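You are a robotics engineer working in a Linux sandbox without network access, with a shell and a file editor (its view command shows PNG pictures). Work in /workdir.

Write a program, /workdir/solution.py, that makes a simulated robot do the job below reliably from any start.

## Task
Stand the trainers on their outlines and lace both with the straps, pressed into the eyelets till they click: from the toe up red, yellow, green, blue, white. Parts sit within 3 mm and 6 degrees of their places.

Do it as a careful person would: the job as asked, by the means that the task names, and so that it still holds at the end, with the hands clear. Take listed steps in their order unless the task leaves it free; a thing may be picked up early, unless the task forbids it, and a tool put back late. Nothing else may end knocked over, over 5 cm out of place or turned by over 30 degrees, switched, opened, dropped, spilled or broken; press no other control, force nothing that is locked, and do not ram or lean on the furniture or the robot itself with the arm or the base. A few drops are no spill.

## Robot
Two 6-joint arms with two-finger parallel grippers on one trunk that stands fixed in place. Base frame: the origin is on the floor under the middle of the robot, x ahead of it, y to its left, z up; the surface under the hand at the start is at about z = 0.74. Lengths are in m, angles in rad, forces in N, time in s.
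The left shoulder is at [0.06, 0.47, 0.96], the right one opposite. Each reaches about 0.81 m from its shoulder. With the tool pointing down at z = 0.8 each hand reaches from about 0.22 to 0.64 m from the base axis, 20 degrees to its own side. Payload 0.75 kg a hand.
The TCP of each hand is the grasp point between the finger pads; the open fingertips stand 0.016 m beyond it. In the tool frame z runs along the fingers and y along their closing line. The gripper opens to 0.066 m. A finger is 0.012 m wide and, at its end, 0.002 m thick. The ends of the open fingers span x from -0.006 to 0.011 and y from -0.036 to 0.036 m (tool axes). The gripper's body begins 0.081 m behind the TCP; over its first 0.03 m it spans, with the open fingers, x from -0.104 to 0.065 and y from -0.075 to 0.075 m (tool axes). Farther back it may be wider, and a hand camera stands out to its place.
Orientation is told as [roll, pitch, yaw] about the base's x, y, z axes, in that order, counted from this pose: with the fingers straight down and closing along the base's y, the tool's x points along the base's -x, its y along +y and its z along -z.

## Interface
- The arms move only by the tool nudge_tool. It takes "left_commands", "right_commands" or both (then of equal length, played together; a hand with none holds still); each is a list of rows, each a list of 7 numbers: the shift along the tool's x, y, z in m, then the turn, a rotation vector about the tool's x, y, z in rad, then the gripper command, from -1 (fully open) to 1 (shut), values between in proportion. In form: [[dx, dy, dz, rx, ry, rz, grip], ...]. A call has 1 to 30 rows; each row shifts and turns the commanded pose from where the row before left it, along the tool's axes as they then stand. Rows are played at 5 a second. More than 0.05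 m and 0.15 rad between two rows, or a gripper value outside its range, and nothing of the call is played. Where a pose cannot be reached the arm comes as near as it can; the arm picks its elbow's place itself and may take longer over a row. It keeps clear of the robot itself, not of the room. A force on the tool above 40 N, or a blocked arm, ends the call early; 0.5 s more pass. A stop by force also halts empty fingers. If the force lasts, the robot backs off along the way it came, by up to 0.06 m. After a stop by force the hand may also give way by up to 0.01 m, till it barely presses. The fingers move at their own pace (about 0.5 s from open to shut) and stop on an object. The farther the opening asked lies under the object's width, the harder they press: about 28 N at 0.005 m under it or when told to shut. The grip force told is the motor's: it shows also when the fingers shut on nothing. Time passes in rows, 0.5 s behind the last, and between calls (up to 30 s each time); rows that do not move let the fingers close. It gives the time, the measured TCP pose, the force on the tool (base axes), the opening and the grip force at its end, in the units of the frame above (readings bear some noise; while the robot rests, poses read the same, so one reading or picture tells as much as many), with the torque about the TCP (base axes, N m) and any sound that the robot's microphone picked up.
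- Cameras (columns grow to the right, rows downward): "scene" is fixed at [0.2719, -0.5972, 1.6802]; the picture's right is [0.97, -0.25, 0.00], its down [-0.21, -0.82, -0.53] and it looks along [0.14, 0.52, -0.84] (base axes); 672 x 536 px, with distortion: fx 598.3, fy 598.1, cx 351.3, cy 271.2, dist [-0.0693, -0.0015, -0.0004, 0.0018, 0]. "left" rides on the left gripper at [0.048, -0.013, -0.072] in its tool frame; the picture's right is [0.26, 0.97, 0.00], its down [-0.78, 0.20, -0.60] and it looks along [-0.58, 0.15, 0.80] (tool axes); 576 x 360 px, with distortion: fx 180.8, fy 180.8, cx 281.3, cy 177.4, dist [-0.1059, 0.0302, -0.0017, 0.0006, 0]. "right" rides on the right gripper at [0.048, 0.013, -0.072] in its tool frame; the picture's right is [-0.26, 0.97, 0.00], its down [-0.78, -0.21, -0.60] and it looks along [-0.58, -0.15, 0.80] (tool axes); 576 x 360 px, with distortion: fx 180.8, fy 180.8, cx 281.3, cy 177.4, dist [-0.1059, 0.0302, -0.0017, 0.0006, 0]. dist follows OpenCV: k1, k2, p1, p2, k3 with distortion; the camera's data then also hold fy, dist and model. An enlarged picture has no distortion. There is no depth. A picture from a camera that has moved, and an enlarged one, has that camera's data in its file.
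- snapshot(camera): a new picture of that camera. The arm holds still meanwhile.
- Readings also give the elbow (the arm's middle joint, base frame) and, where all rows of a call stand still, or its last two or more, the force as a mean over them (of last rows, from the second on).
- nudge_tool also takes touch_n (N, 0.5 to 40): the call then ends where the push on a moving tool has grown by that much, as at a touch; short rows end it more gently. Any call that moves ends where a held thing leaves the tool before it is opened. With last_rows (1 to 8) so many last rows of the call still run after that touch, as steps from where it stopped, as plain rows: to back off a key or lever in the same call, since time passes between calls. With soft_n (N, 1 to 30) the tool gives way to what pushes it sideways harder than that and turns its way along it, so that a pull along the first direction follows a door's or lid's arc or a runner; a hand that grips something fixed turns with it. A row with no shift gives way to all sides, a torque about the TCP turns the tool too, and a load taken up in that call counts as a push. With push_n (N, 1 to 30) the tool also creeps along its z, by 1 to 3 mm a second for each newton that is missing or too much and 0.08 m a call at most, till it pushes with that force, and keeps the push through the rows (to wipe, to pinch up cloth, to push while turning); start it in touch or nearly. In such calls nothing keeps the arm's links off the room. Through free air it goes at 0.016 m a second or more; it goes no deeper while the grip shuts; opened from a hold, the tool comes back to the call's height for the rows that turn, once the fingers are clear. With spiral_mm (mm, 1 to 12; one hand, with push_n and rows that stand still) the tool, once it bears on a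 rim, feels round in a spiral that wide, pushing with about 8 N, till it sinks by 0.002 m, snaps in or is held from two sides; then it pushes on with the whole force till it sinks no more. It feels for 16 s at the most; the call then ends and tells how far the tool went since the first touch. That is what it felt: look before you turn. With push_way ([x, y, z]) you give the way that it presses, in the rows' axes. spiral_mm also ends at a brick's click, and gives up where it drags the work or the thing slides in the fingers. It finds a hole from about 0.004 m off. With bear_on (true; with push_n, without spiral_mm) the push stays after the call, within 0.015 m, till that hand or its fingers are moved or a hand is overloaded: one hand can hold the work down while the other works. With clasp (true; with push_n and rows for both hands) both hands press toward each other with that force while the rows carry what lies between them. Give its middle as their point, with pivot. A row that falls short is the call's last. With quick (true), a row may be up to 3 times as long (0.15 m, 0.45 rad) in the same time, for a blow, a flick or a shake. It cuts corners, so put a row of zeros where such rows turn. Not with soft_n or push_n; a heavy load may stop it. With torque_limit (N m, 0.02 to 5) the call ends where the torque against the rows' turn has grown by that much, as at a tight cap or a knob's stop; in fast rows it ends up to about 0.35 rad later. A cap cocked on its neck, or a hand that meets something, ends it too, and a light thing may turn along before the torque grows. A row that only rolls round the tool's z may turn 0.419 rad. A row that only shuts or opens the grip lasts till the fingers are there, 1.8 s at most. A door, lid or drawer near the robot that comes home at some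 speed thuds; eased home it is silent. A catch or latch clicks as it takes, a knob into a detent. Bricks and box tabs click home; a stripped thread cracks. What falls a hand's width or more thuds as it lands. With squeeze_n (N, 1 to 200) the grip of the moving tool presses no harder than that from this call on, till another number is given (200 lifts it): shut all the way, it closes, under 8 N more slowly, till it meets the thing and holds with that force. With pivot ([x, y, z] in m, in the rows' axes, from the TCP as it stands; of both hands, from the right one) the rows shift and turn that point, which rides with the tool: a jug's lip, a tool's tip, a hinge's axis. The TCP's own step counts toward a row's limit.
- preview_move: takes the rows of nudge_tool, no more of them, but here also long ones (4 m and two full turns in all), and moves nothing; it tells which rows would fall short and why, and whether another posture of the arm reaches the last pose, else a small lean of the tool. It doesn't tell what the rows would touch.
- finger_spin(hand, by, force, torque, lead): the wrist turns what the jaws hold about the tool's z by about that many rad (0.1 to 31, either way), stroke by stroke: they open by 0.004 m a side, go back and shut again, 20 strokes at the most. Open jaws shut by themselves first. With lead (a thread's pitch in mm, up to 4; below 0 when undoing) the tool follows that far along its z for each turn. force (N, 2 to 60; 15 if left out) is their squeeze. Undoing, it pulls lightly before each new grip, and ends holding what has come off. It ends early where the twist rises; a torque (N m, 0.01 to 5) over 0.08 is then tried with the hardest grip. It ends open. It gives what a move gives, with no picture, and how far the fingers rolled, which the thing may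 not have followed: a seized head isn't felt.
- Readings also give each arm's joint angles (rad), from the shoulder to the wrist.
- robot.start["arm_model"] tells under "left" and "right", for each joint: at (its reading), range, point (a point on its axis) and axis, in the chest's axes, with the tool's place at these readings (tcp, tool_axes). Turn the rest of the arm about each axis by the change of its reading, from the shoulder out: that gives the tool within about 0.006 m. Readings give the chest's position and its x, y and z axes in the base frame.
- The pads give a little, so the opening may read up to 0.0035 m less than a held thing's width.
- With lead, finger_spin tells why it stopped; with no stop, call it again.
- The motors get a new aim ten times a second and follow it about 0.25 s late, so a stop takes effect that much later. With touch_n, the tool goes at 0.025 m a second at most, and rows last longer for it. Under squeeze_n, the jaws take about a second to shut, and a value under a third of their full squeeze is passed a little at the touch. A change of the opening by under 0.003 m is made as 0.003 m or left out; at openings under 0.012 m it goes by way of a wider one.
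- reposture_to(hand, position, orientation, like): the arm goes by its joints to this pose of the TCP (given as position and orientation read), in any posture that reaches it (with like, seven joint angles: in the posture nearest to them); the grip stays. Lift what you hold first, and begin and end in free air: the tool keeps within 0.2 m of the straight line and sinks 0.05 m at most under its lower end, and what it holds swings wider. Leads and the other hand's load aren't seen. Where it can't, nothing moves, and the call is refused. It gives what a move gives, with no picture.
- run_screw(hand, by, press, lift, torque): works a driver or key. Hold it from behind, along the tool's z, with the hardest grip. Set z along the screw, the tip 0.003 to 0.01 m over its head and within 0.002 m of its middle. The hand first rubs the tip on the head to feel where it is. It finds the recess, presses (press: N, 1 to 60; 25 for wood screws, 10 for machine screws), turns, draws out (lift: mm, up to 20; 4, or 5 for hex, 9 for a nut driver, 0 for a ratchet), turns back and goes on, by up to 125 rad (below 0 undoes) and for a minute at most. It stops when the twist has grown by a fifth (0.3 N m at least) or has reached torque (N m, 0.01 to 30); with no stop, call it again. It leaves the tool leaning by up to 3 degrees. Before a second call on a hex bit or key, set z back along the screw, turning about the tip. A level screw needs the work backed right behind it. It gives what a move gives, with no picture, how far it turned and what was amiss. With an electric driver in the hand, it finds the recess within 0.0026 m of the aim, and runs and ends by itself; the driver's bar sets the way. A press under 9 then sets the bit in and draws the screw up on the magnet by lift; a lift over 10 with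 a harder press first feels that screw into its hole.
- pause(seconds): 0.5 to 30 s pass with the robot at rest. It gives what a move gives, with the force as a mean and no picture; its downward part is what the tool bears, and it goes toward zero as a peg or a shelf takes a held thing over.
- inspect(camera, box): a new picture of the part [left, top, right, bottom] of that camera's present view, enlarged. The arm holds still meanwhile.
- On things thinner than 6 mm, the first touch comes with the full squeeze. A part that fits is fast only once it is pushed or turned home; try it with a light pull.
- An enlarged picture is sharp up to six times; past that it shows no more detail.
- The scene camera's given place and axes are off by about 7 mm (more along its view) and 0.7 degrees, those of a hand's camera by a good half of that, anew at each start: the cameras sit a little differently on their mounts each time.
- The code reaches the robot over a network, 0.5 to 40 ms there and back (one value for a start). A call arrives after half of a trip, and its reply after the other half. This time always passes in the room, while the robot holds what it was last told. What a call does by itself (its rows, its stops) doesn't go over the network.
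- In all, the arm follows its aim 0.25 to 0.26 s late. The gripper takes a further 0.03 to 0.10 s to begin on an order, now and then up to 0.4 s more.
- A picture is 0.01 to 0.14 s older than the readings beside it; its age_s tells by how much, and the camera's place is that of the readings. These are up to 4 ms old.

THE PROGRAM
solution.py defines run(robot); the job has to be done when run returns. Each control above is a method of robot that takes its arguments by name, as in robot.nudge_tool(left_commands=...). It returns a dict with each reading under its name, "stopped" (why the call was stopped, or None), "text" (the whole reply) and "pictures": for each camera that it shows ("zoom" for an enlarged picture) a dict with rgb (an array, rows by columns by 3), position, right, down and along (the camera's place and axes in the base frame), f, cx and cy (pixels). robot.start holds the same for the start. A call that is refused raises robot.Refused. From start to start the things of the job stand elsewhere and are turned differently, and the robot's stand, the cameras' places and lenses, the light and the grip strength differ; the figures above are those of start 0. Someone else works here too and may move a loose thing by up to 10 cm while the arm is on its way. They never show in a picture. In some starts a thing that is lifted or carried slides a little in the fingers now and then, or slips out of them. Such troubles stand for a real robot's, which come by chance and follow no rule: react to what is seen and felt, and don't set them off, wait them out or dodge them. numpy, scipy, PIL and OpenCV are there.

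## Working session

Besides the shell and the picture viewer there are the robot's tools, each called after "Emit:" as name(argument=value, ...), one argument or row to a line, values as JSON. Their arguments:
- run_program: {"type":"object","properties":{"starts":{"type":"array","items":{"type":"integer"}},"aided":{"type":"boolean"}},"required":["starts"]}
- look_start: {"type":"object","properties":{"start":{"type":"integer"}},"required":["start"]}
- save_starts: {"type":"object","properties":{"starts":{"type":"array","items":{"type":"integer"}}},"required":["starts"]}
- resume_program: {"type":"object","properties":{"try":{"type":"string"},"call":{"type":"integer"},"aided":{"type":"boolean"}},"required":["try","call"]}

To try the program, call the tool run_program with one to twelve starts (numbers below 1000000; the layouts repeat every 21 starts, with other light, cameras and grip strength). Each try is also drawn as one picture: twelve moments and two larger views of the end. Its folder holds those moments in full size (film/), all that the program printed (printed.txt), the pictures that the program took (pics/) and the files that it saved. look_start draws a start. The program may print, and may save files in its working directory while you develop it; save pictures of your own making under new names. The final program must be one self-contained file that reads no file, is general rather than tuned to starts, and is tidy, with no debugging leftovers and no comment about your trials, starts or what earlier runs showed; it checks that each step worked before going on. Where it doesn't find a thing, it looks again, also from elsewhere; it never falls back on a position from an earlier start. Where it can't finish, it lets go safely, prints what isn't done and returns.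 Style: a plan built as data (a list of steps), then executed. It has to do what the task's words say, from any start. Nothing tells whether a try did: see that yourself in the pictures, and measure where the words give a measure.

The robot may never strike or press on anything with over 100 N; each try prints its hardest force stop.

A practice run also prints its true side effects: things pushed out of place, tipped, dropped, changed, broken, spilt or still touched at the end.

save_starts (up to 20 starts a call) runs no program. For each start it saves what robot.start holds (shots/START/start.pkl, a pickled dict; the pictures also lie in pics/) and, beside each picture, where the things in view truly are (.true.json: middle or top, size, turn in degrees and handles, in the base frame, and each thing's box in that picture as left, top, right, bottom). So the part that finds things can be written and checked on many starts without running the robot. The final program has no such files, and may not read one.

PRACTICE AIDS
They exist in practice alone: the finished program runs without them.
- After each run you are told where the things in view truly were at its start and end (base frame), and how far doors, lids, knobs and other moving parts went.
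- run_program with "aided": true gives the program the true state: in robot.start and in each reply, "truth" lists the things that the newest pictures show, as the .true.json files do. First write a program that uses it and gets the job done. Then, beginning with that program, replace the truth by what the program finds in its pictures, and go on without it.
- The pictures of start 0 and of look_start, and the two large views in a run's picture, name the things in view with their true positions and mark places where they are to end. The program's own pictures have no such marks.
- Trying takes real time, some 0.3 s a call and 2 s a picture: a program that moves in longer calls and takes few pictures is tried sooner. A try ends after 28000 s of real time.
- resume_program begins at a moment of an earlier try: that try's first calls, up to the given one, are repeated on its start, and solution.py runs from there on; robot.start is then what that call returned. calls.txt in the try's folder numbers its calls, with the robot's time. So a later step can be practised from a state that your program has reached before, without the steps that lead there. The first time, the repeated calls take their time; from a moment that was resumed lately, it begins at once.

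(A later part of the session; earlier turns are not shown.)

```bash
cd /workdir; cp tmp/solution_v3.py solution.py; cat src/40_arm.py; cat src/90_main.py
```

```text
# -------------------------------------------------------------------- arms

MOVING_JOINTS = [0, 1, 3, 4, 5, 6]
AT_REST = np.diag([-1.0, 1, -1])
SCATTER = np.array([1.0, 1.8, 3.0, 3.5, 3.0, 3.5]) * 1e-3
STIFFNESS = np.array([150.0, 205, 205, 45, 50, 10])
ROOM = np.array([0.2, 0.1, 0.55, 0.3, 0.25, 0.25])
ROW_SHIFT, ROW_TURN, MOST_ROWS = 0.048, 0.145, 30


class Arm:
    """One arm: its kinematics, its calibration and what it was last told.

    Poses are true poses of the tip.  The joints' readings are off by constant
    angles, which are learned from pictures; they also trail their aim by a
    sag plus friction, which is learned from every free move.
    """

    def __init__(self, robot, name):
        self.robot, self.name = robot, name
        self.side = 1 if name == "left" else -1
        start = robot.start
        model = start["arm_model"][name]
        points = np.array(model["point"]) + start["chest position"]
        self.shoulder = points[1]
        ends = [points[1], points[3], points[5], np.add(model["tcp"], start["chest position"])]
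        self.links = np.linalg.norm(np.diff(ends, axis=0), axis=1)
        upper = points[3] - points[1]
        self.crank = np.arctan2(np.hypot(*upper[:2]), upper[2]) - model["at"][1]
        self.limits = np.array(model["range"])[MOVING_JOINTS].T + [[0.004], [-0.004]]
        self.limits[0, 2] = self.crank + 0.1
        self.limits[0, 4] = 0.1
        self.offsets, self.calibrated, self.clicks, self.pops = np.zeros(6), False, 0, 0
        self.parked = self.tip_at(np.array([-1.85 * self.side, -0.6, 2.35, 0, 0.95, 0]))
        self.note(start)
        self.aim = self.joints.copy()
        self.grip = -1.0
        self.lens = start["pictures"][name]
        self.mount = inverse(self.tip) @ camera_pose(self.lens)
        self.lag = np.array([[0, -8, 0, 0, 0, 0], [3, 17, 9, 6, 5, 5]]).T * 1e-3
        self.lag_doubt = np.array([np.diag([s, s / 2]) ** 2 for s in self.lag[:, 1]])

    def tool(self, q):
        turn = rot(Z * q[0])
        forearm = turn @ rot(Y * (q[1] + q[2]))
        hand = forearm @ rot(Z * q[3]) @ rot(Y * q[4]) @ rot(Z * q[5])
        ways = np.c_[turn @ rot(Y * (q[1] + self.crank))[:, 2], forearm[:, 2], hand[:, 2]]
        return pose(hand, self.shoulder + ways @ self.links)

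    def solve(self, tool, least_bend=0.0):
        """Joint angles for a pose of the tool; the arm stretches toward what is too far."""
        upper, fore, hand = self.links
        wrist = tool[:3, 3] - hand * tool[:3, 2] - self.shoulder
        bend = np.arccos(np.clip((wrist @ wrist - upper ** 2 - fore ** 2) / (2 * upper * fore), -1, np.cos(least_bend)))
        lean = (np.arctan2(np.hypot(*wrist[:2]), wrist[2])
                - np.arctan2(fore * np.sin(bend), upper + fore * np.cos(bend)))
        waist = np.arctan2(wrist[1], wrist[0])
        r = (rot(Z * waist) @ rot(Y * (lean + bend))).T @ tool[:3, :3]
        return np.array([waist, lean - self.crank, bend + self.crank, np.arctan2(r[1, 2], r[0, 2]),
                         np.arccos(np.clip(r[2, 2], -1, 1)), np.arctan2(r[2, 1], -r[2, 0])])

    def tip_at(self, joints):
        return self.tool(joints + self.offsets) @ TIP

    @property
    def tip(self):
        return self.tip_at(self.joints)

    def joints_for(self, tip):
        return self.solve(tip @ inverse(TIP)) - self.offsets

    def strain(self, tip):
        """How near a pose brings the joints to the ends of their ranges; infinite if beyond."""
        q = self.joints_for(tip)
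        room = np.minimum(q - self.limits[0], self.limits[1] - q) / ROOM
        return (np.maximum(1 - room, 0) ** 2).sum() if room.min() > 0 else np.inf

    def reaches(self, tip):
        return self.strain(tip) < np.inf

    def note(self, reply):
        turn = Rotation.from_euler("xyz", reply[self.name + "_orientation"]).as_matrix()
        self.joints = self.solve(pose(turn @ AT_REST, reply[self.name + "_position"]))
        self.opening = reply[self.name + "_gripper_width"]
        self.force = np.array(reply[self.name + "_contact_force"])
        heard = str(reply.get("heard"))
        self.pops += heard.count("pop")
        self.clicks += heard.count("snap") - heard.count("pop")
        self.reply = reply

    def set_opening(self, opening):
        """Choose the opening that the next rows ask for."""
        self.grip = float(np.clip(1 - 2 * opening / FULL_OPENING, -1, 1))

    def rows_to(self, aims):
        """Rows that lead the commanded pose through these joint angles."""
        rows, last = [], self.aim
        for aim in aims:
            six = between(self.tool(last), self.tool(aim))
            parts = max(np.linalg.norm(six[:3]) / ROW_SHIFT, np.linalg.norm(six[3:]) / ROW_TURN)
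            if parts > 1:
                self.aim, before = last, self.aim
                rows += self.rows_to(np.linspace(last, aim, int(parts) + 2)[1:])
                self.aim = before
            else:
                rows.append([*map(float, six), self.grip])
            last = aim
        return rows

    def play(self, aims, **options):
        """Send the arm through these aims and return the last reply."""
        rows = self.rows_to(aims)
        for first in range(0, len(rows), MOST_ROWS):
            reply = self.robot.nudge_tool(
                **{self.name + "_commands": rows[first:first + MOST_ROWS]}, **options)
            self.note(reply)
            if self.has_lost_aim():
                self.regain_aim()
                return dict(reply, stopped="a pose was out of reach")
            if reply["stopped"]:
                self.aim = self.joints
                return reply
        self.aim = np.array(aims[-1])
        return reply

    def has_lost_aim(self):
        """Whether a row has fallen short, or the elbow has gone through the straight position."""
        return "out of reach" in self.reply["text"] or self.reply[self.name + "_joint angles"][3] < self.crank - 0.02

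    def regain_aim(self):
        """Name the commanded pose anew: just above the hand, with the elbow bent."""
        self.aim = self.joints
        aim = self.solve(shift(Z * 0.02) @ self.tool(self.joints), 0.5)
        above = self.tool(aim)
        try:
            self.note(self.robot.reposture_to(
                hand=self.name, position=above[:3, 3].tolist(), like=np.insert(aim, 2, 0).tolist(),
                orientation=Rotation.from_matrix(above[:3, :3] @ AT_REST).as_euler("xyz").tolist()))
        except self.robot.Refused:
            return
        self.aim = aim

    def follow(self, path, rest=0, learn=True, **options):
        """Move the joints along a path, leading each by as much as it trails."""
        start, last, aims = self.joints, self.joints, []
        for q in path:
            way = np.where(abs(q - last) * len(path) > [4e-4, 4e-4, 6e-4, 3e-3, 1e-3, 3e-3],
                           np.sign(q - last), 0)
            aims.append(np.clip(q + self.lag[:, 0] + way * self.lag[:, 1], *self.limits))
            pace, last = abs(q - last), q
        reply = self.play(aims + aims[-1:] * rest, **options)
        if learn and not reply["stopped"]:
            self.learn_lag(way, pace * 0.5 ** rest, self.joints - start, path[-1] - start)
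        return reply

    def learn_lag(self, way, pace, moved, wanted):
        travel = np.linalg.norm(moved)
        for j in range(6):
            size = self.lag[j, 1]
            self.lag_doubt[j] += np.diag([0.12 + min(travel, 1) * 0.6, 0.06 + min(travel, 1) * 0.2]) ** 2 * size ** 2
            if way[j]:
                trail = self.aim[j] - self.joints[j]
                if abs(wanted[j]) > 1e-3 and moved[j] / wanted[j] < 0.25:
                    trail += way[j] * 0.12 * size
                h = np.array([1, way[j]])
                gain = self.lag_doubt[j] @ h / (h @ self.lag_doubt[j] @ h + (SCATTER[j] + 0.1 * pace[j]) ** 2)
                self.lag[j] += gain * (trail - h @ self.lag[j])
                self.lag_doubt[j] -= np.outer(gain, h @ self.lag_doubt[j])
                self.lag[j, 1] = np.clip(self.lag[j, 1], 1.5e-3, 0.03)

    def line(self, target, stride=0.03, start=None):
        """Joint angles along the straight way to a pose."""
        start = self.tip if start is None else start
        six = between(start, target)
        count = int(max(np.linalg.norm(six[:3]) / stride, np.linalg.norm(six[3:]) / 0.13)) + 1
        return [self.joints_for(start @ step(six * k / count)) for k in range(1, count + 1)]

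    def swing(self, target, start=None):
        """Joint angles along the way to a pose on which all joints turn evenly."""
        first = self.joints if start is None else self.joints_for(start)
        last = self.joints_for(target)
        marks = [self.tool(q) for q in np.linspace(first, last, 9)]
        count = max(max(gap(a, b) / 0.042, angle(a, b) / 0.135) for a, b in zip(marks, marks[1:]))
        return list(np.linspace(first, last, int(8 * count) + 2)[1:])

    def move(self, *targets, stride=0.03, rest=1, **options):
        """Go straight through these poses."""
        path, start = [], self.tip
        for target in targets:
            if not self.reaches(target):
                raise Failed(f"the {self.name} arm cannot reach there")
            path += self.line(target, stride, start)
            start = target
        return self.follow(path, rest, **options)

    def raised(self, tip):
        """The pose straight above this one at which the hand clears all that stands."""
        lowest = min(carry(tip, HAND)[:, 2].min(), tip[2, 3])
        return shift(Z * max(CLEAR - lowest, 0)) @ tip

    def way_to(self, target):
        """Joint angles along the way up, across and down to a pose; in between, the elbow stays bent."""
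        up, over = self.raised(self.tip), self.raised(target)
        path = self.line(up, 0.04) if gap(up, self.tip) > 0.005 else []
        path += path[-1:] + [self.joints_for(self.raised(self.tip_at(q))) for q in self.swing(over, up)]
        if gap(over, target) > 0.005:
            path += path[-1:] + self.line(target, 0.035, over)
        path = np.clip(path, *self.limits)
        for k, q in enumerate(path):
            least = min(self.crank + 0.35, self.joints[2] + 0.06 * (k + 1), path[-1, 2] + 0.06 * (len(path) - k - 1))
            if q[2] < least:
                q[:] = self.solve(self.tool(q), least - self.crank)
        return list(np.clip(path, *self.limits))

    def is_free(self, target, *further):
        """Whether the way to a pose, and on through further ones, keeps clear of the robot itself."""
        way = self.way_to(target)
        tools = [self.tool(q) for q in (self.aim, *way[::-max(len(way) // 8, 1)][::-1],
                                        *map(self.joints_for, further))]
        rows = [[*map(float, between(a, b)), self.grip] for a, b in zip(tools, tools[1:])]
        return "fall short" not in self.robot.preview_move(**{self.name + "_commands": rows})["text"]

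    def travel(self, target):
        """Go up, across and down to a pose; near full stretch, friction alone may stop a move."""
        if not self.reaches(target):
            raise Failed(f"the {self.name} arm cannot reach there")
        for stride in (0.03, 0.008, 0.008, 0.008, 0.008):
            start = self.tip
            away = (target - start)[:3, 3]
            near = angle(start, target) < 0.3 and (np.linalg.norm(away) < 0.06 or np.hypot(*away[:2]) < 0.015)
            stopped = self.follow(self.line(target, stride) if near else self.way_to(target), rest=1)["stopped"]
            if not stopped or "held thing" in stopped:
                return
            if gap(start, self.tip) < 2 * MM:
                break
        raise Failed("a move was stopped: " + stopped)

    def ease(self, way, stride):
        """Move by a shift while in touch with something; how far the tip has come along it."""
        start = self.tip
        self.follow(self.line(shift(way) @ start, stride), rest=1, learn=False)
        return unit(way) @ (self.tip - start)[:3, 3]

    def rest(self):
        """Stay where the hand is, without pressing on anything."""
        self.play([self.joints + self.lag[:, 0]])

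    def release(self):
        """Open the fingers a little and draw them back."""
        self.rest()
        self.work_fingers(max(self.opening, 0.012) + 0.009)
        self.ease(-0.025 * self.tip[:3, 2], 0.008)

    def holds(self):
        return self.grip == 1 and self.opening > MM

    def let_go(self):
        """Lower whatever the fingers hold till it rests, and release it."""
        if self.grip == 1:
            for _ in range(25 if self.holds() else 0):
                if self.ease(-0.012 * Z, 0.006) < 0.004:
                    break
            self.release()

    def leads_for(self, force, joints):
        """By how much the aims must lead the joints for the tip to push with a force."""
        here = self.tip_at(joints)[:3, 3]
        levers = np.array([self.tip_at(joints + d)[:3, 3] - here for d in np.eye(6) * 1e-4]) / 1e-4
        return levers @ force / STIFFNESS

    def shove(self, way):
        """Push harder and harder, short of the arm's stop, till what the tip bears on gives a little."""
        aim, start, force = self.aim, self.tip, 8.0
        for _ in range(10):
            if self.play([aim + self.leads_for(way * force, self.joints)] * 2)["stopped"]:
                force *= 0.8
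            else:
                self.note(self.robot.pause(seconds=0.5 + force / 8))
                force = min(force + np.clip(0.6 * (35 - np.linalg.norm(self.force)), -6, 7), 36)
            if gap(self.tip, start) > 0.006:
                break
        self.rest()

    def work_fingers(self, opening):
        """Open or shut without moving; the jolt of a finger's first touch may halt them."""
        self.set_opening(opening)
        for _ in range(3):
            if not self.play([self.aim])["stopped"]:
                return

    def view(self, point, tilt, azimuth, distance, roll=0.0, lead=17 * DEG):
        """Bring the camera to see a point along a slanted way, by lead clear of the tool's axis."""
        for more in np.arange(0, 50, 5) * DEG:
            way = downward(tilt + more, azimuth)
            turn = frame(way, heading(azimuth + 90 * DEG + roll), point)[:3, :3] @ rot(Y * lead)
            view = pose(turn, point - way * distance - turn @ self.mount[:3, 3])
            view = shift(way * gap(view, self.raised(view)) / way[2]) @ view
            if self.strain(view) < 0.3 and self.is_free(view):
                self.travel(view)
                return True
        return False

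    def look(self, points, margin=0.01):
        """An enlarged picture of these points from the hand's camera."""
        data = enlarge(self.robot, self.name, self.lens, self.tip @ self.mount, points, margin)
        picture = Picture(data, self.tip @ self.mount, self.joints)
        picture.hide(finger_solid(self.opening, 0.045), self.tip)
        return picture


def enlarge(robot, camera, lens, where, points, margin):
    """The camera's data and enlarged picture for a box round these points."""
    local = carry(inverse(where), np.reshape(points, (-1, 3)))
    local = np.vstack([local + margin * d for d in (X, -X, Y, -Y)])
    local[:, 2] = np.maximum(local[:, 2], np.linalg.norm(local[:, :2], axis=1) / 2)
    matrix = np.array([[lens["f"], 0, lens["cx"]], [0, lens.get("fy", lens["f"]), lens["cy"]], [0, 0, 1]])
    uv = cv2.projectPoints(local, np.zeros(3), np.zeros(3), matrix,
                           np.asarray(lens.get("dist", np.zeros(5)), float))[0].reshape(-1, 2)
    size = np.array(lens["rgb"].shape[1::-1])
    low, high = np.clip(uv.min(0), 0, size), np.clip(uv.max(0), 0, size)
    half = size / 2 * np.clip(((high - low) / size).max(), 1 / 6, 1)
    middle = np.clip((low + high) / 2, half, size - half)
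    box = [int(round(v)) for v in (*(middle - half), *(middle + half))]
    return robot.inspect(camera=camera, box=box)["pictures"]["zoom"]


def survey(robot):
    """The workspace as the scene camera shows it, pieced together from enlarged pictures."""
    lens = robot.start["pictures"]["scene"]
    where, tile = camera_pose(lens), np.array(lens["rgb"].shape[1::-1])
    f = np.linalg.norm(where[:3, 3] - WORKSPACE.mean(0)) / (0.7 * MM)
    local = carry(inverse(where), lattice(*WORKSPACE, 0.02))
    uv = local[:, :2] / local[:, 2:] * f
    low, size = uv.min(0), np.ptp(uv, axis=0).astype(int)
    rgb, hidden = np.zeros((*size[::-1], 3), np.uint8), np.ones(size[::-1], np.uint8)
    part = size / np.ceil(size / (0.97 * tile))
    for corner in np.unique(np.minimum((uv - low) // part, np.round(size / part) - 1), axis=0):
        edges = (low + part * (corner + lattice([-0.05] * 2, [1.05] * 2, 2))) / f
        data = enlarge(robot, "scene", lens, where, carry(where, np.c_[edges, np.ones(4)]), 0)
        zoom = f / data["f"]
        warp = np.c_[np.eye(2) * zoom, -low - zoom * np.array([data["cx"], data["cy"]])]
        covered = cv2.warpAffine(np.full(tile[::-1], 255, np.uint8), warp, size) == 255
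        rgb[covered], hidden[covered] = cv2.warpAffine(data["rgb"], warp, size)[covered], 0
    picture = Picture(dict(rgb=rgb, f=f, cx=-low[0], cy=-low[1]), where)
    picture.hidden = hidden
    return picture


def together(*moves):
    """Lead both arms through their paths at once; each move is (arm, path)."""
    plans = {arm: [q + arm.lag[:, 0] for q in path] for arm, path in moves}
    rows = {arm: arm.rows_to(aims) for arm, aims in plans.items()}
    count = max(map(len, rows.values())) + 2
    for arm in rows:
        rows[arm] += [[0.0] * 6 + [arm.grip]] * (count - len(rows[arm]))
    for first in range(0, count, MOST_ROWS):
        reply = arm.robot.nudge_tool(**{arm.name + "_commands": rows[arm][first:first + MOST_ROWS]
                                        for arm in rows})
        for arm in rows:
            arm.note(reply)
            reply = dict(reply, heard=None)
            arm.aim = arm.joints if reply["stopped"] else plans[arm][-1]
        if any(arm.has_lost_aim() for arm in rows):
            for arm in rows:
                arm.regain_aim()
            return
        if reply["stopped"]:
            return


# ----------------------------------------------------------------- the job

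class Cell:
    """The robot and what it knows of the table; its public methods are the steps of the plan."""

    def __init__(self, robot):
        self.robot = robot
        self.arms = {name: Arm(robot, name) for name in SIDES}
        self.trainers = {"left": Trainer(self, self.arms["right"]),
                         "right": Trainer(self, self.arms["left"])}
        self.straps = {(side, colour): Strap(self.trainers[side], colour) for side in SIDES for colour in COLOURS}
        self.scene = self.board = self.ground = None

    def park(self, but=None):
        """Draw the arms back from the table."""
        for _ in range(5):
            moves = [(arm, arm.way_to(arm.parked)) for arm in self.arms.values()
                     if arm is not but and gap(arm.tip, arm.parked) > 0.05]
            if not moves:
                return
            together(*moves)
        raise Failed("an arm could not be drawn back")

    def survey(self, afresh=True):
        """Look the table over with the scene camera."""
        if afresh or self.scene is None:
            self.park()
            scene = survey(self.robot)
            if self.board is None:
                self.board = spot_board(scene)
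            if self.board is None:
                raise Failed("the board was not seen")
            self.scene, self.ground = scene, Ground(scene, self.board)
        return self.scene

    def calibrate(self):
        """Learn where the hands' cameras sit."""
        for y in (0.3, 0.15, 0.36, 0.22):
            unknown = [arm for arm in self.arms.values() if not arm.calibrated]
            for arm in unknown:
                arm.set_opening(FULL_OPENING)
            if unknown:
                together(*[(arm, arm.way_to(frame(-Z, Y, [0.25, arm.side * y, 0.95]))) for arm in unknown])
            for arm in unknown:
                arm.calibrated = find_fingers(arm)
        if not all(arm.calibrated for arm in self.arms.values()):
            raise Failed("the fingertips were not seen")

    def trainer(self, side):
        """A trainer, with the other arm out of the way."""
        self.park(but=self.trainers[side].arm)
        return self.trainers[side]

    def measure(self, side):
        self.trainer(side).measure()

    def stand(self, side):
        self.trainer(side).stand()

    @property
    def pops(self):
        return sum(arm.pops for arm in self.arms.values())

    def has_popped(self):
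        """Whether, by the sounds heard, fewer straps are fast than have been laced."""
        return sum(trainer.arm.clicks - len(trainer.laced) for trainer in self.trainers.values()) < 0

    def missing(self, side):
        """The colours that were laced into a trainer but are not seen there."""
        trainer = self.trainer(side)
        if trainer.laced and not trainer.view():
            raise Failed(f"the {trainer.name} cannot be viewed")
        return [colour for colour in COLOURS if colour in trainer.laced and not self.straps[side, colour].is_seated()]

    def mend(self, side):
        """Lace again what is seen to have come out of a trainer; after a pop that leaves no sign, press each strap."""
        trainer, missing, pops = self.trainers[side], self.missing(side), self.pops
        if len(missing) == len(trainer.laced) > 1:
            trainer.stand()
            missing = self.missing(side)
        for colour in missing + [colour for colour in trainer.laced[::-1] if colour not in missing]:
            if self.pops == pops and (colour in missing or self.has_popped()):
                trainer.laced.remove(colour)
                self.straps[side, colour].lace()

    def recover(self, side):
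        """Mend the trainers, this one first, till that is done without a further pop."""
        for _ in range(8):
            pops = self.pops
            for suspect in sorted(SIDES, key=lambda other: other != side):
                if self.pops == pops and self.has_popped():
                    self.mend(suspect)
            if self.pops == pops:
                for trainer in self.trainers.values():
                    trainer.arm.clicks = len(trainer.laced)
                return
        raise Failed("straps keep popping out")

    def lace(self, side, colour):
        """Lace a trainer up to this colour, from the toe; what pops out meanwhile comes first."""
        for _ in range(8):
            self.recover(side)
            due = [each for each in COLOURS[:COLOURS.index(colour) + 1] if each not in self.trainer(side).laced]
            if not due:
                return
            self.straps[side, due[0]].lace()
        raise Failed("straps keep popping out")

    def centre(self, side):
        """Take a laced trainer by its last strap again if it stands in a corner of the play between its pegs."""
        trainer, last = self.trainers[side], COLOURS[-1]
        for _ in range(2):
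            self.lace(side, last)
            if self.missing(side) or not trainer.is_in_corner():
                return
            trainer.laced.remove(last)
            self.straps[side, last].lace()

    def inspect(self, side):
        """See that a trainer is on its outline with all its straps in."""
        trainer = self.trainers[side]
        self.lace(side, COLOURS[-1])
        if self.missing(side):
            self.mend(side)
            raise Failed(f"not all straps are seen in the eyelets of the {trainer.name}")
        if not trainer.is_home():
            raise Failed(f"the {trainer.name} has left its outline")


SIDES = ("left", "right")
PLAN = [
    ("calibrate",),
    ("survey",),
    *[(action, side) for side in SIDES for action in ("measure", "stand")],
    ("survey",),
    *[("lace", side, colour) for colour in COLOURS for side in SIDES],
    *[(action, side) for action in ("centre", "inspect") for side in SIDES],
]
ATTEMPTS = 3


def carry_out(cell, action, *arguments):
    """Do one step of the plan, letting go after each failure; None if it has worked, else what went wrong."""
    for _ in range(ATTEMPTS):
        problem = attempt(getattr(cell, action), *arguments)
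        if problem is None:
            break
        for arm in cell.arms.values():
            attempt(arm.let_go)
    return problem


def run(robot):
    cell, given_up = Cell(robot), set()
    for task in PLAN:
        concerned = set(task[1:2] or SIDES)
        problem = "an earlier step failed" if concerned <= given_up else carry_out(cell, *task)
        if problem:
            given_up |= concerned
            print("Not done:", " ".join(task), "-", problem)
    problem = carry_out(cell, "park")
    if problem:
        print("Not done: park -", problem)
    elif not given_up:
        print("Both trainers stand on their outlines and are laced.")
```

```bash
cd /workdir; cat src/70_trainer.py; cat dev/ed.py; cat dev/e30.py; sed -n 55,110p dev/tracer.py; cat dev/e6.py
```

```text
# ---------------------------------------------------------------- trainers

class Trainer:
    """One trainer, its outline, and the arm on its side, in whose eyes both are known."""

    def __init__(self, cell, arm):
        self.cell, self.arm = cell, arm
        self.name = "right trainer" if arm.side > 0 else "left trainer"
        self.eyelets, self.outline = Eyelets(arm.side > 0), Outline(arm.side > 0)
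        self.middle = self.eyelets.points.mean(0)
        self.pose = self.place = self.place_in_scene = self.outline_fits = self.grasp = None
        self.seats = {colour: flat(*pair.mean(0) + Z * SEAT_HEIGHT, 90 * DEG)
                      for colour, pair in zip(COLOURS, self.eyelets.pairs)}
        self.laced = []

    def outline_on(self, board):
        return board @ shift(Y * self.arm.side * OUTLINES_APART / 2)

    def fit_outline(self, guess):
        """The outline as the hand's camera sees it, if it is about where the guess has it."""
        picture = self.arm.look(carry(guess, self.outline.points), 0.025)
        for reach in (0.03, 0.008):
            fit = Fit(picture, self.outline, "paint", guess, spread(20, 4), reach, 0.05)
            guess = fit.pose
        return fit if fit.support > 0.75 and fit.count > 80 else None

    def find_outline(self):
        """Measure the outline from several sides, which also calibrates the arm."""
        guess = in_scene = self.outline_on(self.cell.board)
        fits, inward = [], -self.arm.side * DEG
        for reach in (0.012, 0.004):
            in_scene = Fit(self.cell.scene, self.outline, "paint", in_scene,
                           spread([8, 8, 0.1], [0.1, 0.1, 3]), reach, 0.05).pose
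        for tilt, azimuth, distance, roll in ((25, 40, 0.25, 70), (35, 35, 0.27, 0), (30, 10, 0.33, -40),
                                              (45, 0, 0.3, 0), (40, 20, 0.33, 30), (50, 10, 0.27, -20)):
            if not self.arm.view(guess[:3, 3], tilt * DEG, azimuth * inward, distance, roll * inward, 24 * DEG):
                continue
            fit = self.fit_outline(guess)
            if not fit and not fits:
                board = spot_board(self.arm.look(guess[:3, 3], 0.2))
                fit = None if board is None else self.fit_outline(self.outline_on(board))
            if fit:
                fits.append(fit)
                guess = learn_offsets(self.arm, fits, [])
            if len(fits) == 4:
                break
        if len(fits) < 2:
            raise Failed(f"the outline of the {self.name} was not seen")
        self.place, self.place_in_scene, self.outline_fits = guess, in_scene, fits

    def fit(self, picture, guess, doubt):
        """Fit the eyelets that the straps laced so far leave in view."""
        picture = copy(picture)
        for colour in self.laced:
            picture.hide(STRAPS[colour], guess @ self.seats[colour])
        return fit_eyelets(picture, self.eyelets, guess, doubt)

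    def track(self, guess, doubt=spread(5, 3)):
        """The trainer's pose by its eyelets, if it is still about where it was."""
        fit = self.fit(self.arm.look(carry(guess, self.eyelets.points), 0.016), guess, doubt)
        return fit if fit.support > 0.7 - 0.03 * len(self.laced) and fit.count > 100 - 16 * len(self.laced) else None

    def find(self):
        """Find the trainer afresh: where it last was, else by the scene camera, else by looking round."""
        def beside(x, y):
            return shift(Z * (TABLE - BOARD)) @ self.place @ shift([x, self.arm.side * y, 0])

        def hints():
            yield self.pose
            for afresh in (False, True):
                seen = spot_eyelets(self.cell.survey(afresh), self.eyelets,
                                    carry(self.to_scene @ beside(0, 0.14), self.middle), 0.19)
                yield None if seen is None else inverse(self.to_scene) @ seen
            for x, y in ((0, 0.14), (-0.12, 0.14), (0, 0), (0, 0.26), (-0.12, 0.26)):
                yield beside(x, y)

        def guesses(near):
            if self.laced:
                yield self.pose
            for radius in (0.075, 0.15):
                yield find_eyelets(self.arm.look(near, radius), self.eyelets, near, radius + 0.04)

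        for hint in hints():
            if hint is None:
                continue
            near = carry(hint, self.middle)
            if not self.arm.view(near, 35 * DEG, np.clip(yaw_of(hint), -40 * DEG, 40 * DEG), 0.19):
                continue
            for guess in guesses(near):
                is_own = guess is not None and self.arm.side * between(self.place, guess)[1] > -0.06
                fit = self.track(guess, spread(10, 8)) if is_own else None
                if fit:
                    self.pose = fit.pose
                    return fit
        raise Failed(f"the {self.name} was not found")

    @property
    def to_scene(self):
        """What turns a pose as this arm knows it into one as the scene camera sees it."""
        return self.place_in_scene @ inverse(self.place)

    def is_home(self):
        """Whether it stands flat between its pegs, which leave it about 2 mm of play."""
        off = between(self.place, self.pose)
        return (np.hypot(*off[:2]) < 8 * MM and abs(off[2]) < 6 * MM
                and np.hypot(*off[3:5]) < (1.7 + 0.3 * len(self.laced)) * DEG and abs(off[5]) < 3 * DEG)

    def view(self):
        """Bring the camera over the straps; False if it cannot get there."""
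        self.arm.set_opening(FULL_OPENING)
        return self.arm.view(carry(self.pose, self.middle), 25 * DEG, 0, 0.15)

    def way_home(self):
        """The shift that would set it midway between its pegs."""
        return (carry(self.place, self.middle + 0.7 * MM * X) - carry(self.pose, self.middle)) * [1, 1, 0]

    def is_in_corner(self):
        return abs(self.way_home()[:2]).min() > 1.6 * MM

    def take(self):
        """Pinch the nearer eyelet flap over the trainer's middle; False if it had moved."""
        arm = self.arm
        grasps = [frame(downward(tilt * DEG, 0), Y, [0.014, arm.side * 0.0297, 0.096]) for tilt in (30, 20, 10, 40)]
        self.grasp = min(grasps, key=lambda grasp: sum(
            arm.strain(shift(Z * height) @ where @ grasp) for where in (self.pose, self.place) for height in (0, 0.06)))
        arm.set_opening(0.027)
        for back, go in ((0.04, arm.travel), (0.026, arm.move), (0.016, arm.move)):
            go(self.pose @ self.grasp @ shift(-Z * back))
            fit = self.track(self.pose)
            if not fit:
                return False
            self.pose = fit.pose
            if back < 0.03 and np.hypot(*between(self.pose @ self.grasp, arm.tip)[:2]) < 2 * MM:
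                break
        arm.move(self.pose @ self.grasp @ shift(Z * MM), stride=0.004, learn=False)
        arm.work_fingers(0)
        fit = self.track(self.pose)
        if not fit or not 0.0145 < arm.opening < 0.024:
            return False
        self.pose = fit.pose
        off = between(self.pose @ self.grasp, arm.tip)
        return abs(off[0]) < 6 * MM and off[2] > -4 * MM

    def carry_to(self, where, stride=0.012, **options):
        """Move the held trainer to a pose and see how it sits then; False if it has slipped."""
        arm = self.arm
        held = inverse(arm.tip) @ self.pose
        arm.move(where @ inverse(held), stride=stride, **options)
        fit = self.track(arm.tip @ held, spread(5, 5)) if arm.opening > 0.012 else None
        if fit:
            self.pose = fit.pose
        return fit is not None

    def set_down(self):
        """Lift the held trainer over the pegs and lower it between them; False if it slipped."""
        over = 0.052
        level = flat(*self.pose[:2, 3], BOARD + over, yaw_of(self.pose))
        if not (self.carry_to(shift(Z * 0.02) @ self.pose, 0.006) and self.carry_to(level)
                and self.carry_to(shift(Z * over) @ self.place, 0.02)):
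            return False
        for x, y in ((-0.5, 0), (-0.5, 3), (-0.5, -3), (-3.5, 0), (2.5, 0)):
            aim = self.place @ shift([x * MM, y * MM, 0])
            for height in (0.044, 0.038, 0.033, 0.028):
                if not self.carry_to(shift(Z * height) @ aim, 0.004):
                    return False
                off = between(aim, self.pose)
                if np.hypot(*off[:2]) < 1.3 * MM and abs(off[5]) < 0.4 * DEG:
                    break
            if not self.carry_to(shift(-Z * 0.006) @ aim, 0.005, learn=False):
                return False
            if between(self.place, self.pose)[2] < 6 * MM:
                return True
            if not self.carry_to(shift(Z * over) @ self.place, 0.008):
                return False
        return False

    def let_go(self):
        arm = self.arm
        arm.rest()
        arm.work_fingers(0.027)
        arm.ease(-0.035 * arm.tip[:3, 2], 0.012)

    def measure(self):
        """Find the outline and the trainer, and calibrate the arm by both."""
        self.find_outline()
        fit = self.find()
        self.place = learn_offsets(self.arm, self.outline_fits, [fit])
        self.pose = self.arm.tip @ self.arm.mount @ inverse(fit.picture.pose) @ fit.pose

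    def stand(self):
        """Stand the trainer on its outline."""
        for _ in range(4):
            self.arm.set_opening(FULL_OPENING)
            self.find()
            if self.is_home():
                return
            lag = self.arm.lag.copy()
            if self.take():
                self.set_down()
            self.arm.lag = lag
            self.let_go()
        raise Failed(f"the {self.name} is not on its outline")


def sub(p,*pairs):
    p='/workdir/'+p; s=open(p).read()
    for a,b in pairs:
        assert s.count(a)==1,(p,a,s.count(a)); s=s.replace(a,b)
    open(p,'w').write(s)
def cut(p,a,b,new):
    p='/workdir/'+p; s=open(p).read(); i=s.index(a); j=s.index(b,i) if b else len(s); open(p,'w').write(s[:i]+new+s[j:])
"""full job, with truth printed at the centring; the first look of `centre` always regrips"""
from e6 import *
import e6
last={}
put=Rec.put
def put2(s,name,kw,r):
    put(s,name,kw,r)
    if name=='inspect': last['truth']=r.get('truth',[])
Rec.put=put2
def true(side):
    n=int(os.getcwd().split('start')[-1]); y0=(-.0977 if side=='left' else .0383)+.05*(n%21==7)
    T=[t for t in last['truth'] if t['name']==f'washed {side} trainer']
    return ' '.join(f"{((np.array(t['centre'])-[.56,y0,.813])*1e3).round(1)} t{t['tilt']}" for t in T[:1])
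wp=S.Strap.withstands_pull
def wp2(s,aside,level):
    r=wp(s,aside,level)
    if len(s.trainer.laced)==4: print('CEN',s.trainer.name[0],r,'aside',(aside[:2]*1e3).round(1),'est',(-S.Trainer.way_home(s.trainer)[:2]*1e3).round(1),'seen' if s.eyelets_seen else 'blind','true',true(s.trainer.name.split()[0]))
    return r
S.Strap.withstands_pull=wp2
missing=S.Cell.missing; looks={}
def missing2(c,side):
    r=missing(c,side); t=c.trainers[side]
    if len(t.laced)==5:
        looks[side]=looks.get(side,0)+1
        print('CEN',side[0],'LOOK',r,'est',(-S.Trainer.way_home(t)[:2]*1e3).round(1),'true',true(side))
    return r
S.Cell.missing=missing2; FORCE=[True]
corner=S.Trainer.is_in_corner
S.Trainer.is_in_corner=lambda t:corner(t) or (FORCE[0] and looks[t.name.split()[0]]==1)
        f=last.pop('fit',None)
        if f is None: return 'nofit'
        h=f.picture.hidden; f.picture.hidden=0*h
        ov(f.picture,[(s.solid,f.pose)],f'{s.colour}_{name}{f.support*100:.0f}'); f.picture.hidden=h
        return f'sup {f.support:.2f}/{f.count}'
    wrap(S.Strap,'scene_hints',lambda r,s,a:(last.pop('fit',0),f'{s.name} {[list(p[:2].round(3)) for p in r[:4]]}'.replace('np.float64',''))[1])
    wrap(S,'has_ends',lambda r,*a:None if r else 'False')
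    wrap(S.Strap,'confirm',lambda r,s,g:f'{r} {show(s,"seek")} '+where(S,s.pose if r else g))
    wrap(S.Strap,'seek_near',lambda r,s,p,*a:None if r else f'False {p.round(3)}')
    pinch=S.Strap.close_in
    def pin(s,g,o):
        last['g']=g; k=s.kerbs.intrusion(S.carry(s.pose@g.tip,S.FINGER_ENDS[g.width]))*1e3 if s.kerbs and g.width else -99
        print(f'   grasp {gname(S,g)} trouble {s.trouble(s.pose@g.tip):.2f} kerb {k:.1f} jams {s.jams}'); return pinch(s,g,o)
    S.Strap.close_in=pin
    wrap(S.Arm,'shove',lambda r,a,w:f'{w.round(2)} F{a.force}')
    wrap(S.Strap,'track',lambda r,s:f'{r} {show(s,"track")} '+six(S,s.pose@last["g"].tip,s.arm.tip))
    def hold(r,s,*a,**k):
        last['h']=f'{r is not None} w{s.arm.opening*1e3:.1f} {show(s,"hold")} '+six(S,S.inverse(last["g"].held),S.inverse(s.held))
        if 'also' not in k: return last['h']
    wrap(S.Strap,'check_hold',hold)
    wrap(S.Arm,'is_free',lambda r,a,t,*x:None if r else f'False {where(S,t)}')
    wrap(S.Arm,'ease',lambda r,a,w,s:f'{w[2]*1e3:.0f} -> {r*1e3:.1f}' if abs(w[2])>1.5*(abs(w[0])+abs(w[1])) else None)
    for n in ('pinch','lift','lever','withstands_pull','drag'): wrap(S.Strap,n,lambda r,s,*g:f'{r} w{s.arm.opening*1e3:.1f}')
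    wrap(S.Strap,'put_aside',lambda r,s:f'{r} {where(S,s.pose)}')
    wrap(S.Strap,'measure',lambda r,s:'None' if r is None else f'{(r[:3]*1e3).round(1)} {np.degrees(r[3:]).round(1)} {"shoe" if s.eyelets_seen else "BLIND"} '+six(S,s.trainer.place,s.trainer.pose)+' hold '+last['h'])
    for n in ('thread','press'): wrap(S.Strap,n,lambda r,s,*a:f'{r} '+six(S,s.seat,s.arm.tip@S.inverse(s.held))+f' F{s.arm.force}')
    def seated(r,s,*a):
        f=last.get('fit'); return f'{s.colour} {r} '+six(S,s.seat,f.pose)+' '+show(s,'seated')
    wrap(S.Strap,'is_seated',seated)
    wrap(S.Trainer,'way_home',lambda r,t:f'{(r[:2]*1e3).round(1)}')
    wrap(S.Cell,'mend',lambda r,c,side:f'MEND {side} done {c.trainers[side].laced}')
    wrap(S.Cell,'missing',lambda r,c,side:f'{side} {r} clicks {[t.arm.clicks for t in c.trainers.values()]}')
    scan=S.Strap.scan
    def scan2(s,place,radius,probes):
        n=len(list(s.bare_places())); carve=S.Ground.carve
        def cv(g,p,pr):
            b=carve(g,p,pr); im=p.rgb[...,::-1].copy(); im[b==0]//=2; im[...,2][b==0]+=60; N[0]+=1; cv2.imwrite(f'o{N[0]:03d}_scan{radius*100:.0f}.jpg',im); return b
        S.Ground.carve=cv
        try: scan(s,place,radius,probes)
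        finally: S.Ground.carve=carve
        print('   SCAN',radius,s.arm.name,'bare places',n,'->',len(list(s.bare_places())))
    S.Strap.scan=scan2
import sys,os,copy,ctypes; sys.path.insert(0,'/workdir/dev'); ctypes.CDLL('libc.so.6').mallopt(-3,1<<20)
from hooks import *; from tracer import *
S=load(); instrument_straps(S,*instrument(S))
S.Picture.__getstate__=lambda p:{k:v for k,v in dict(p.__dict__,layers={}).items() if k!='plain'}
def attach(c,robot):
    c.robot=robot
    for a in c.arms.values(): a.robot=robot
def checkpoint(c,k,task=()):
    robot=c.robot; r=robot.pause(seconds=0.5)
    attach(c,None); pickle.dump((c,k),open(f'ck{k:02d}_call{robot.k}_t{r["t"]:.2f}.pkl','wb')); attach(c,robot)
    print('== checkpoint',k,'call',robot.k,'t',r['t'],*task,flush=True); return r['t']
class Stop(BaseException): pass
def attempt(f,*a):
    import traceback
    try: f(*a)
    except S.Failed as e: print('ATTEMPT FAILED',e); return str(e)
    except Exception as e: print('ATTEMPT Error',traceback.format_exc()[-900:]); return repr(e)
S.attempt=attempt
note=S.Arm.note
def capped(a,r):
    note(a,r)
    if r['t']>LIMIT[0]: raise Stop
S.Arm.note=capped; LIMIT=[1e9]
def resume(robot):
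    if robot.start['t']==0: return S.Cell(Rec(robot)),0
    fs=sorted(glob.glob(f'/workdir/runs/*_start{os.getcwd().split("start")[-1]}/ck*_t*.pkl'),key=lambda f:(round(abs(float(f.split('_t')[-1][:-4])-robot.start['t']),2),f))
    print('resuming from',fs[0],robot.start['t']); c,k=pickle.load(open(fs[0],'rb')); attach(c,Rec(robot)); c.robot.k=int(fs[0].split('call')[1].split('_')[0])
    return c,k
@guarded
def run(robot,upto=99,step_limit=600):
    c,k=resume(robot); t=robot.start['t']
    try:
        for i,task in enumerate(S.PLAN[:upto]):
            if i<k: continue
            LIMIT[0]=t+step_limit; problem=S.carry_out(c,*task)
            if problem:
                print('STEP FAILED',task,problem)
                if task[0]!='inspect': break
            t=checkpoint(c,i+1,task)
    except Stop: print('STEP FAILED: too long',task)
    LIMIT[0]=1e9; c.survey(); import resource; u=resource.getrusage(0); print('RSS MB',u.ru_maxrss//1024,'cpu',u.ru_utime)
```

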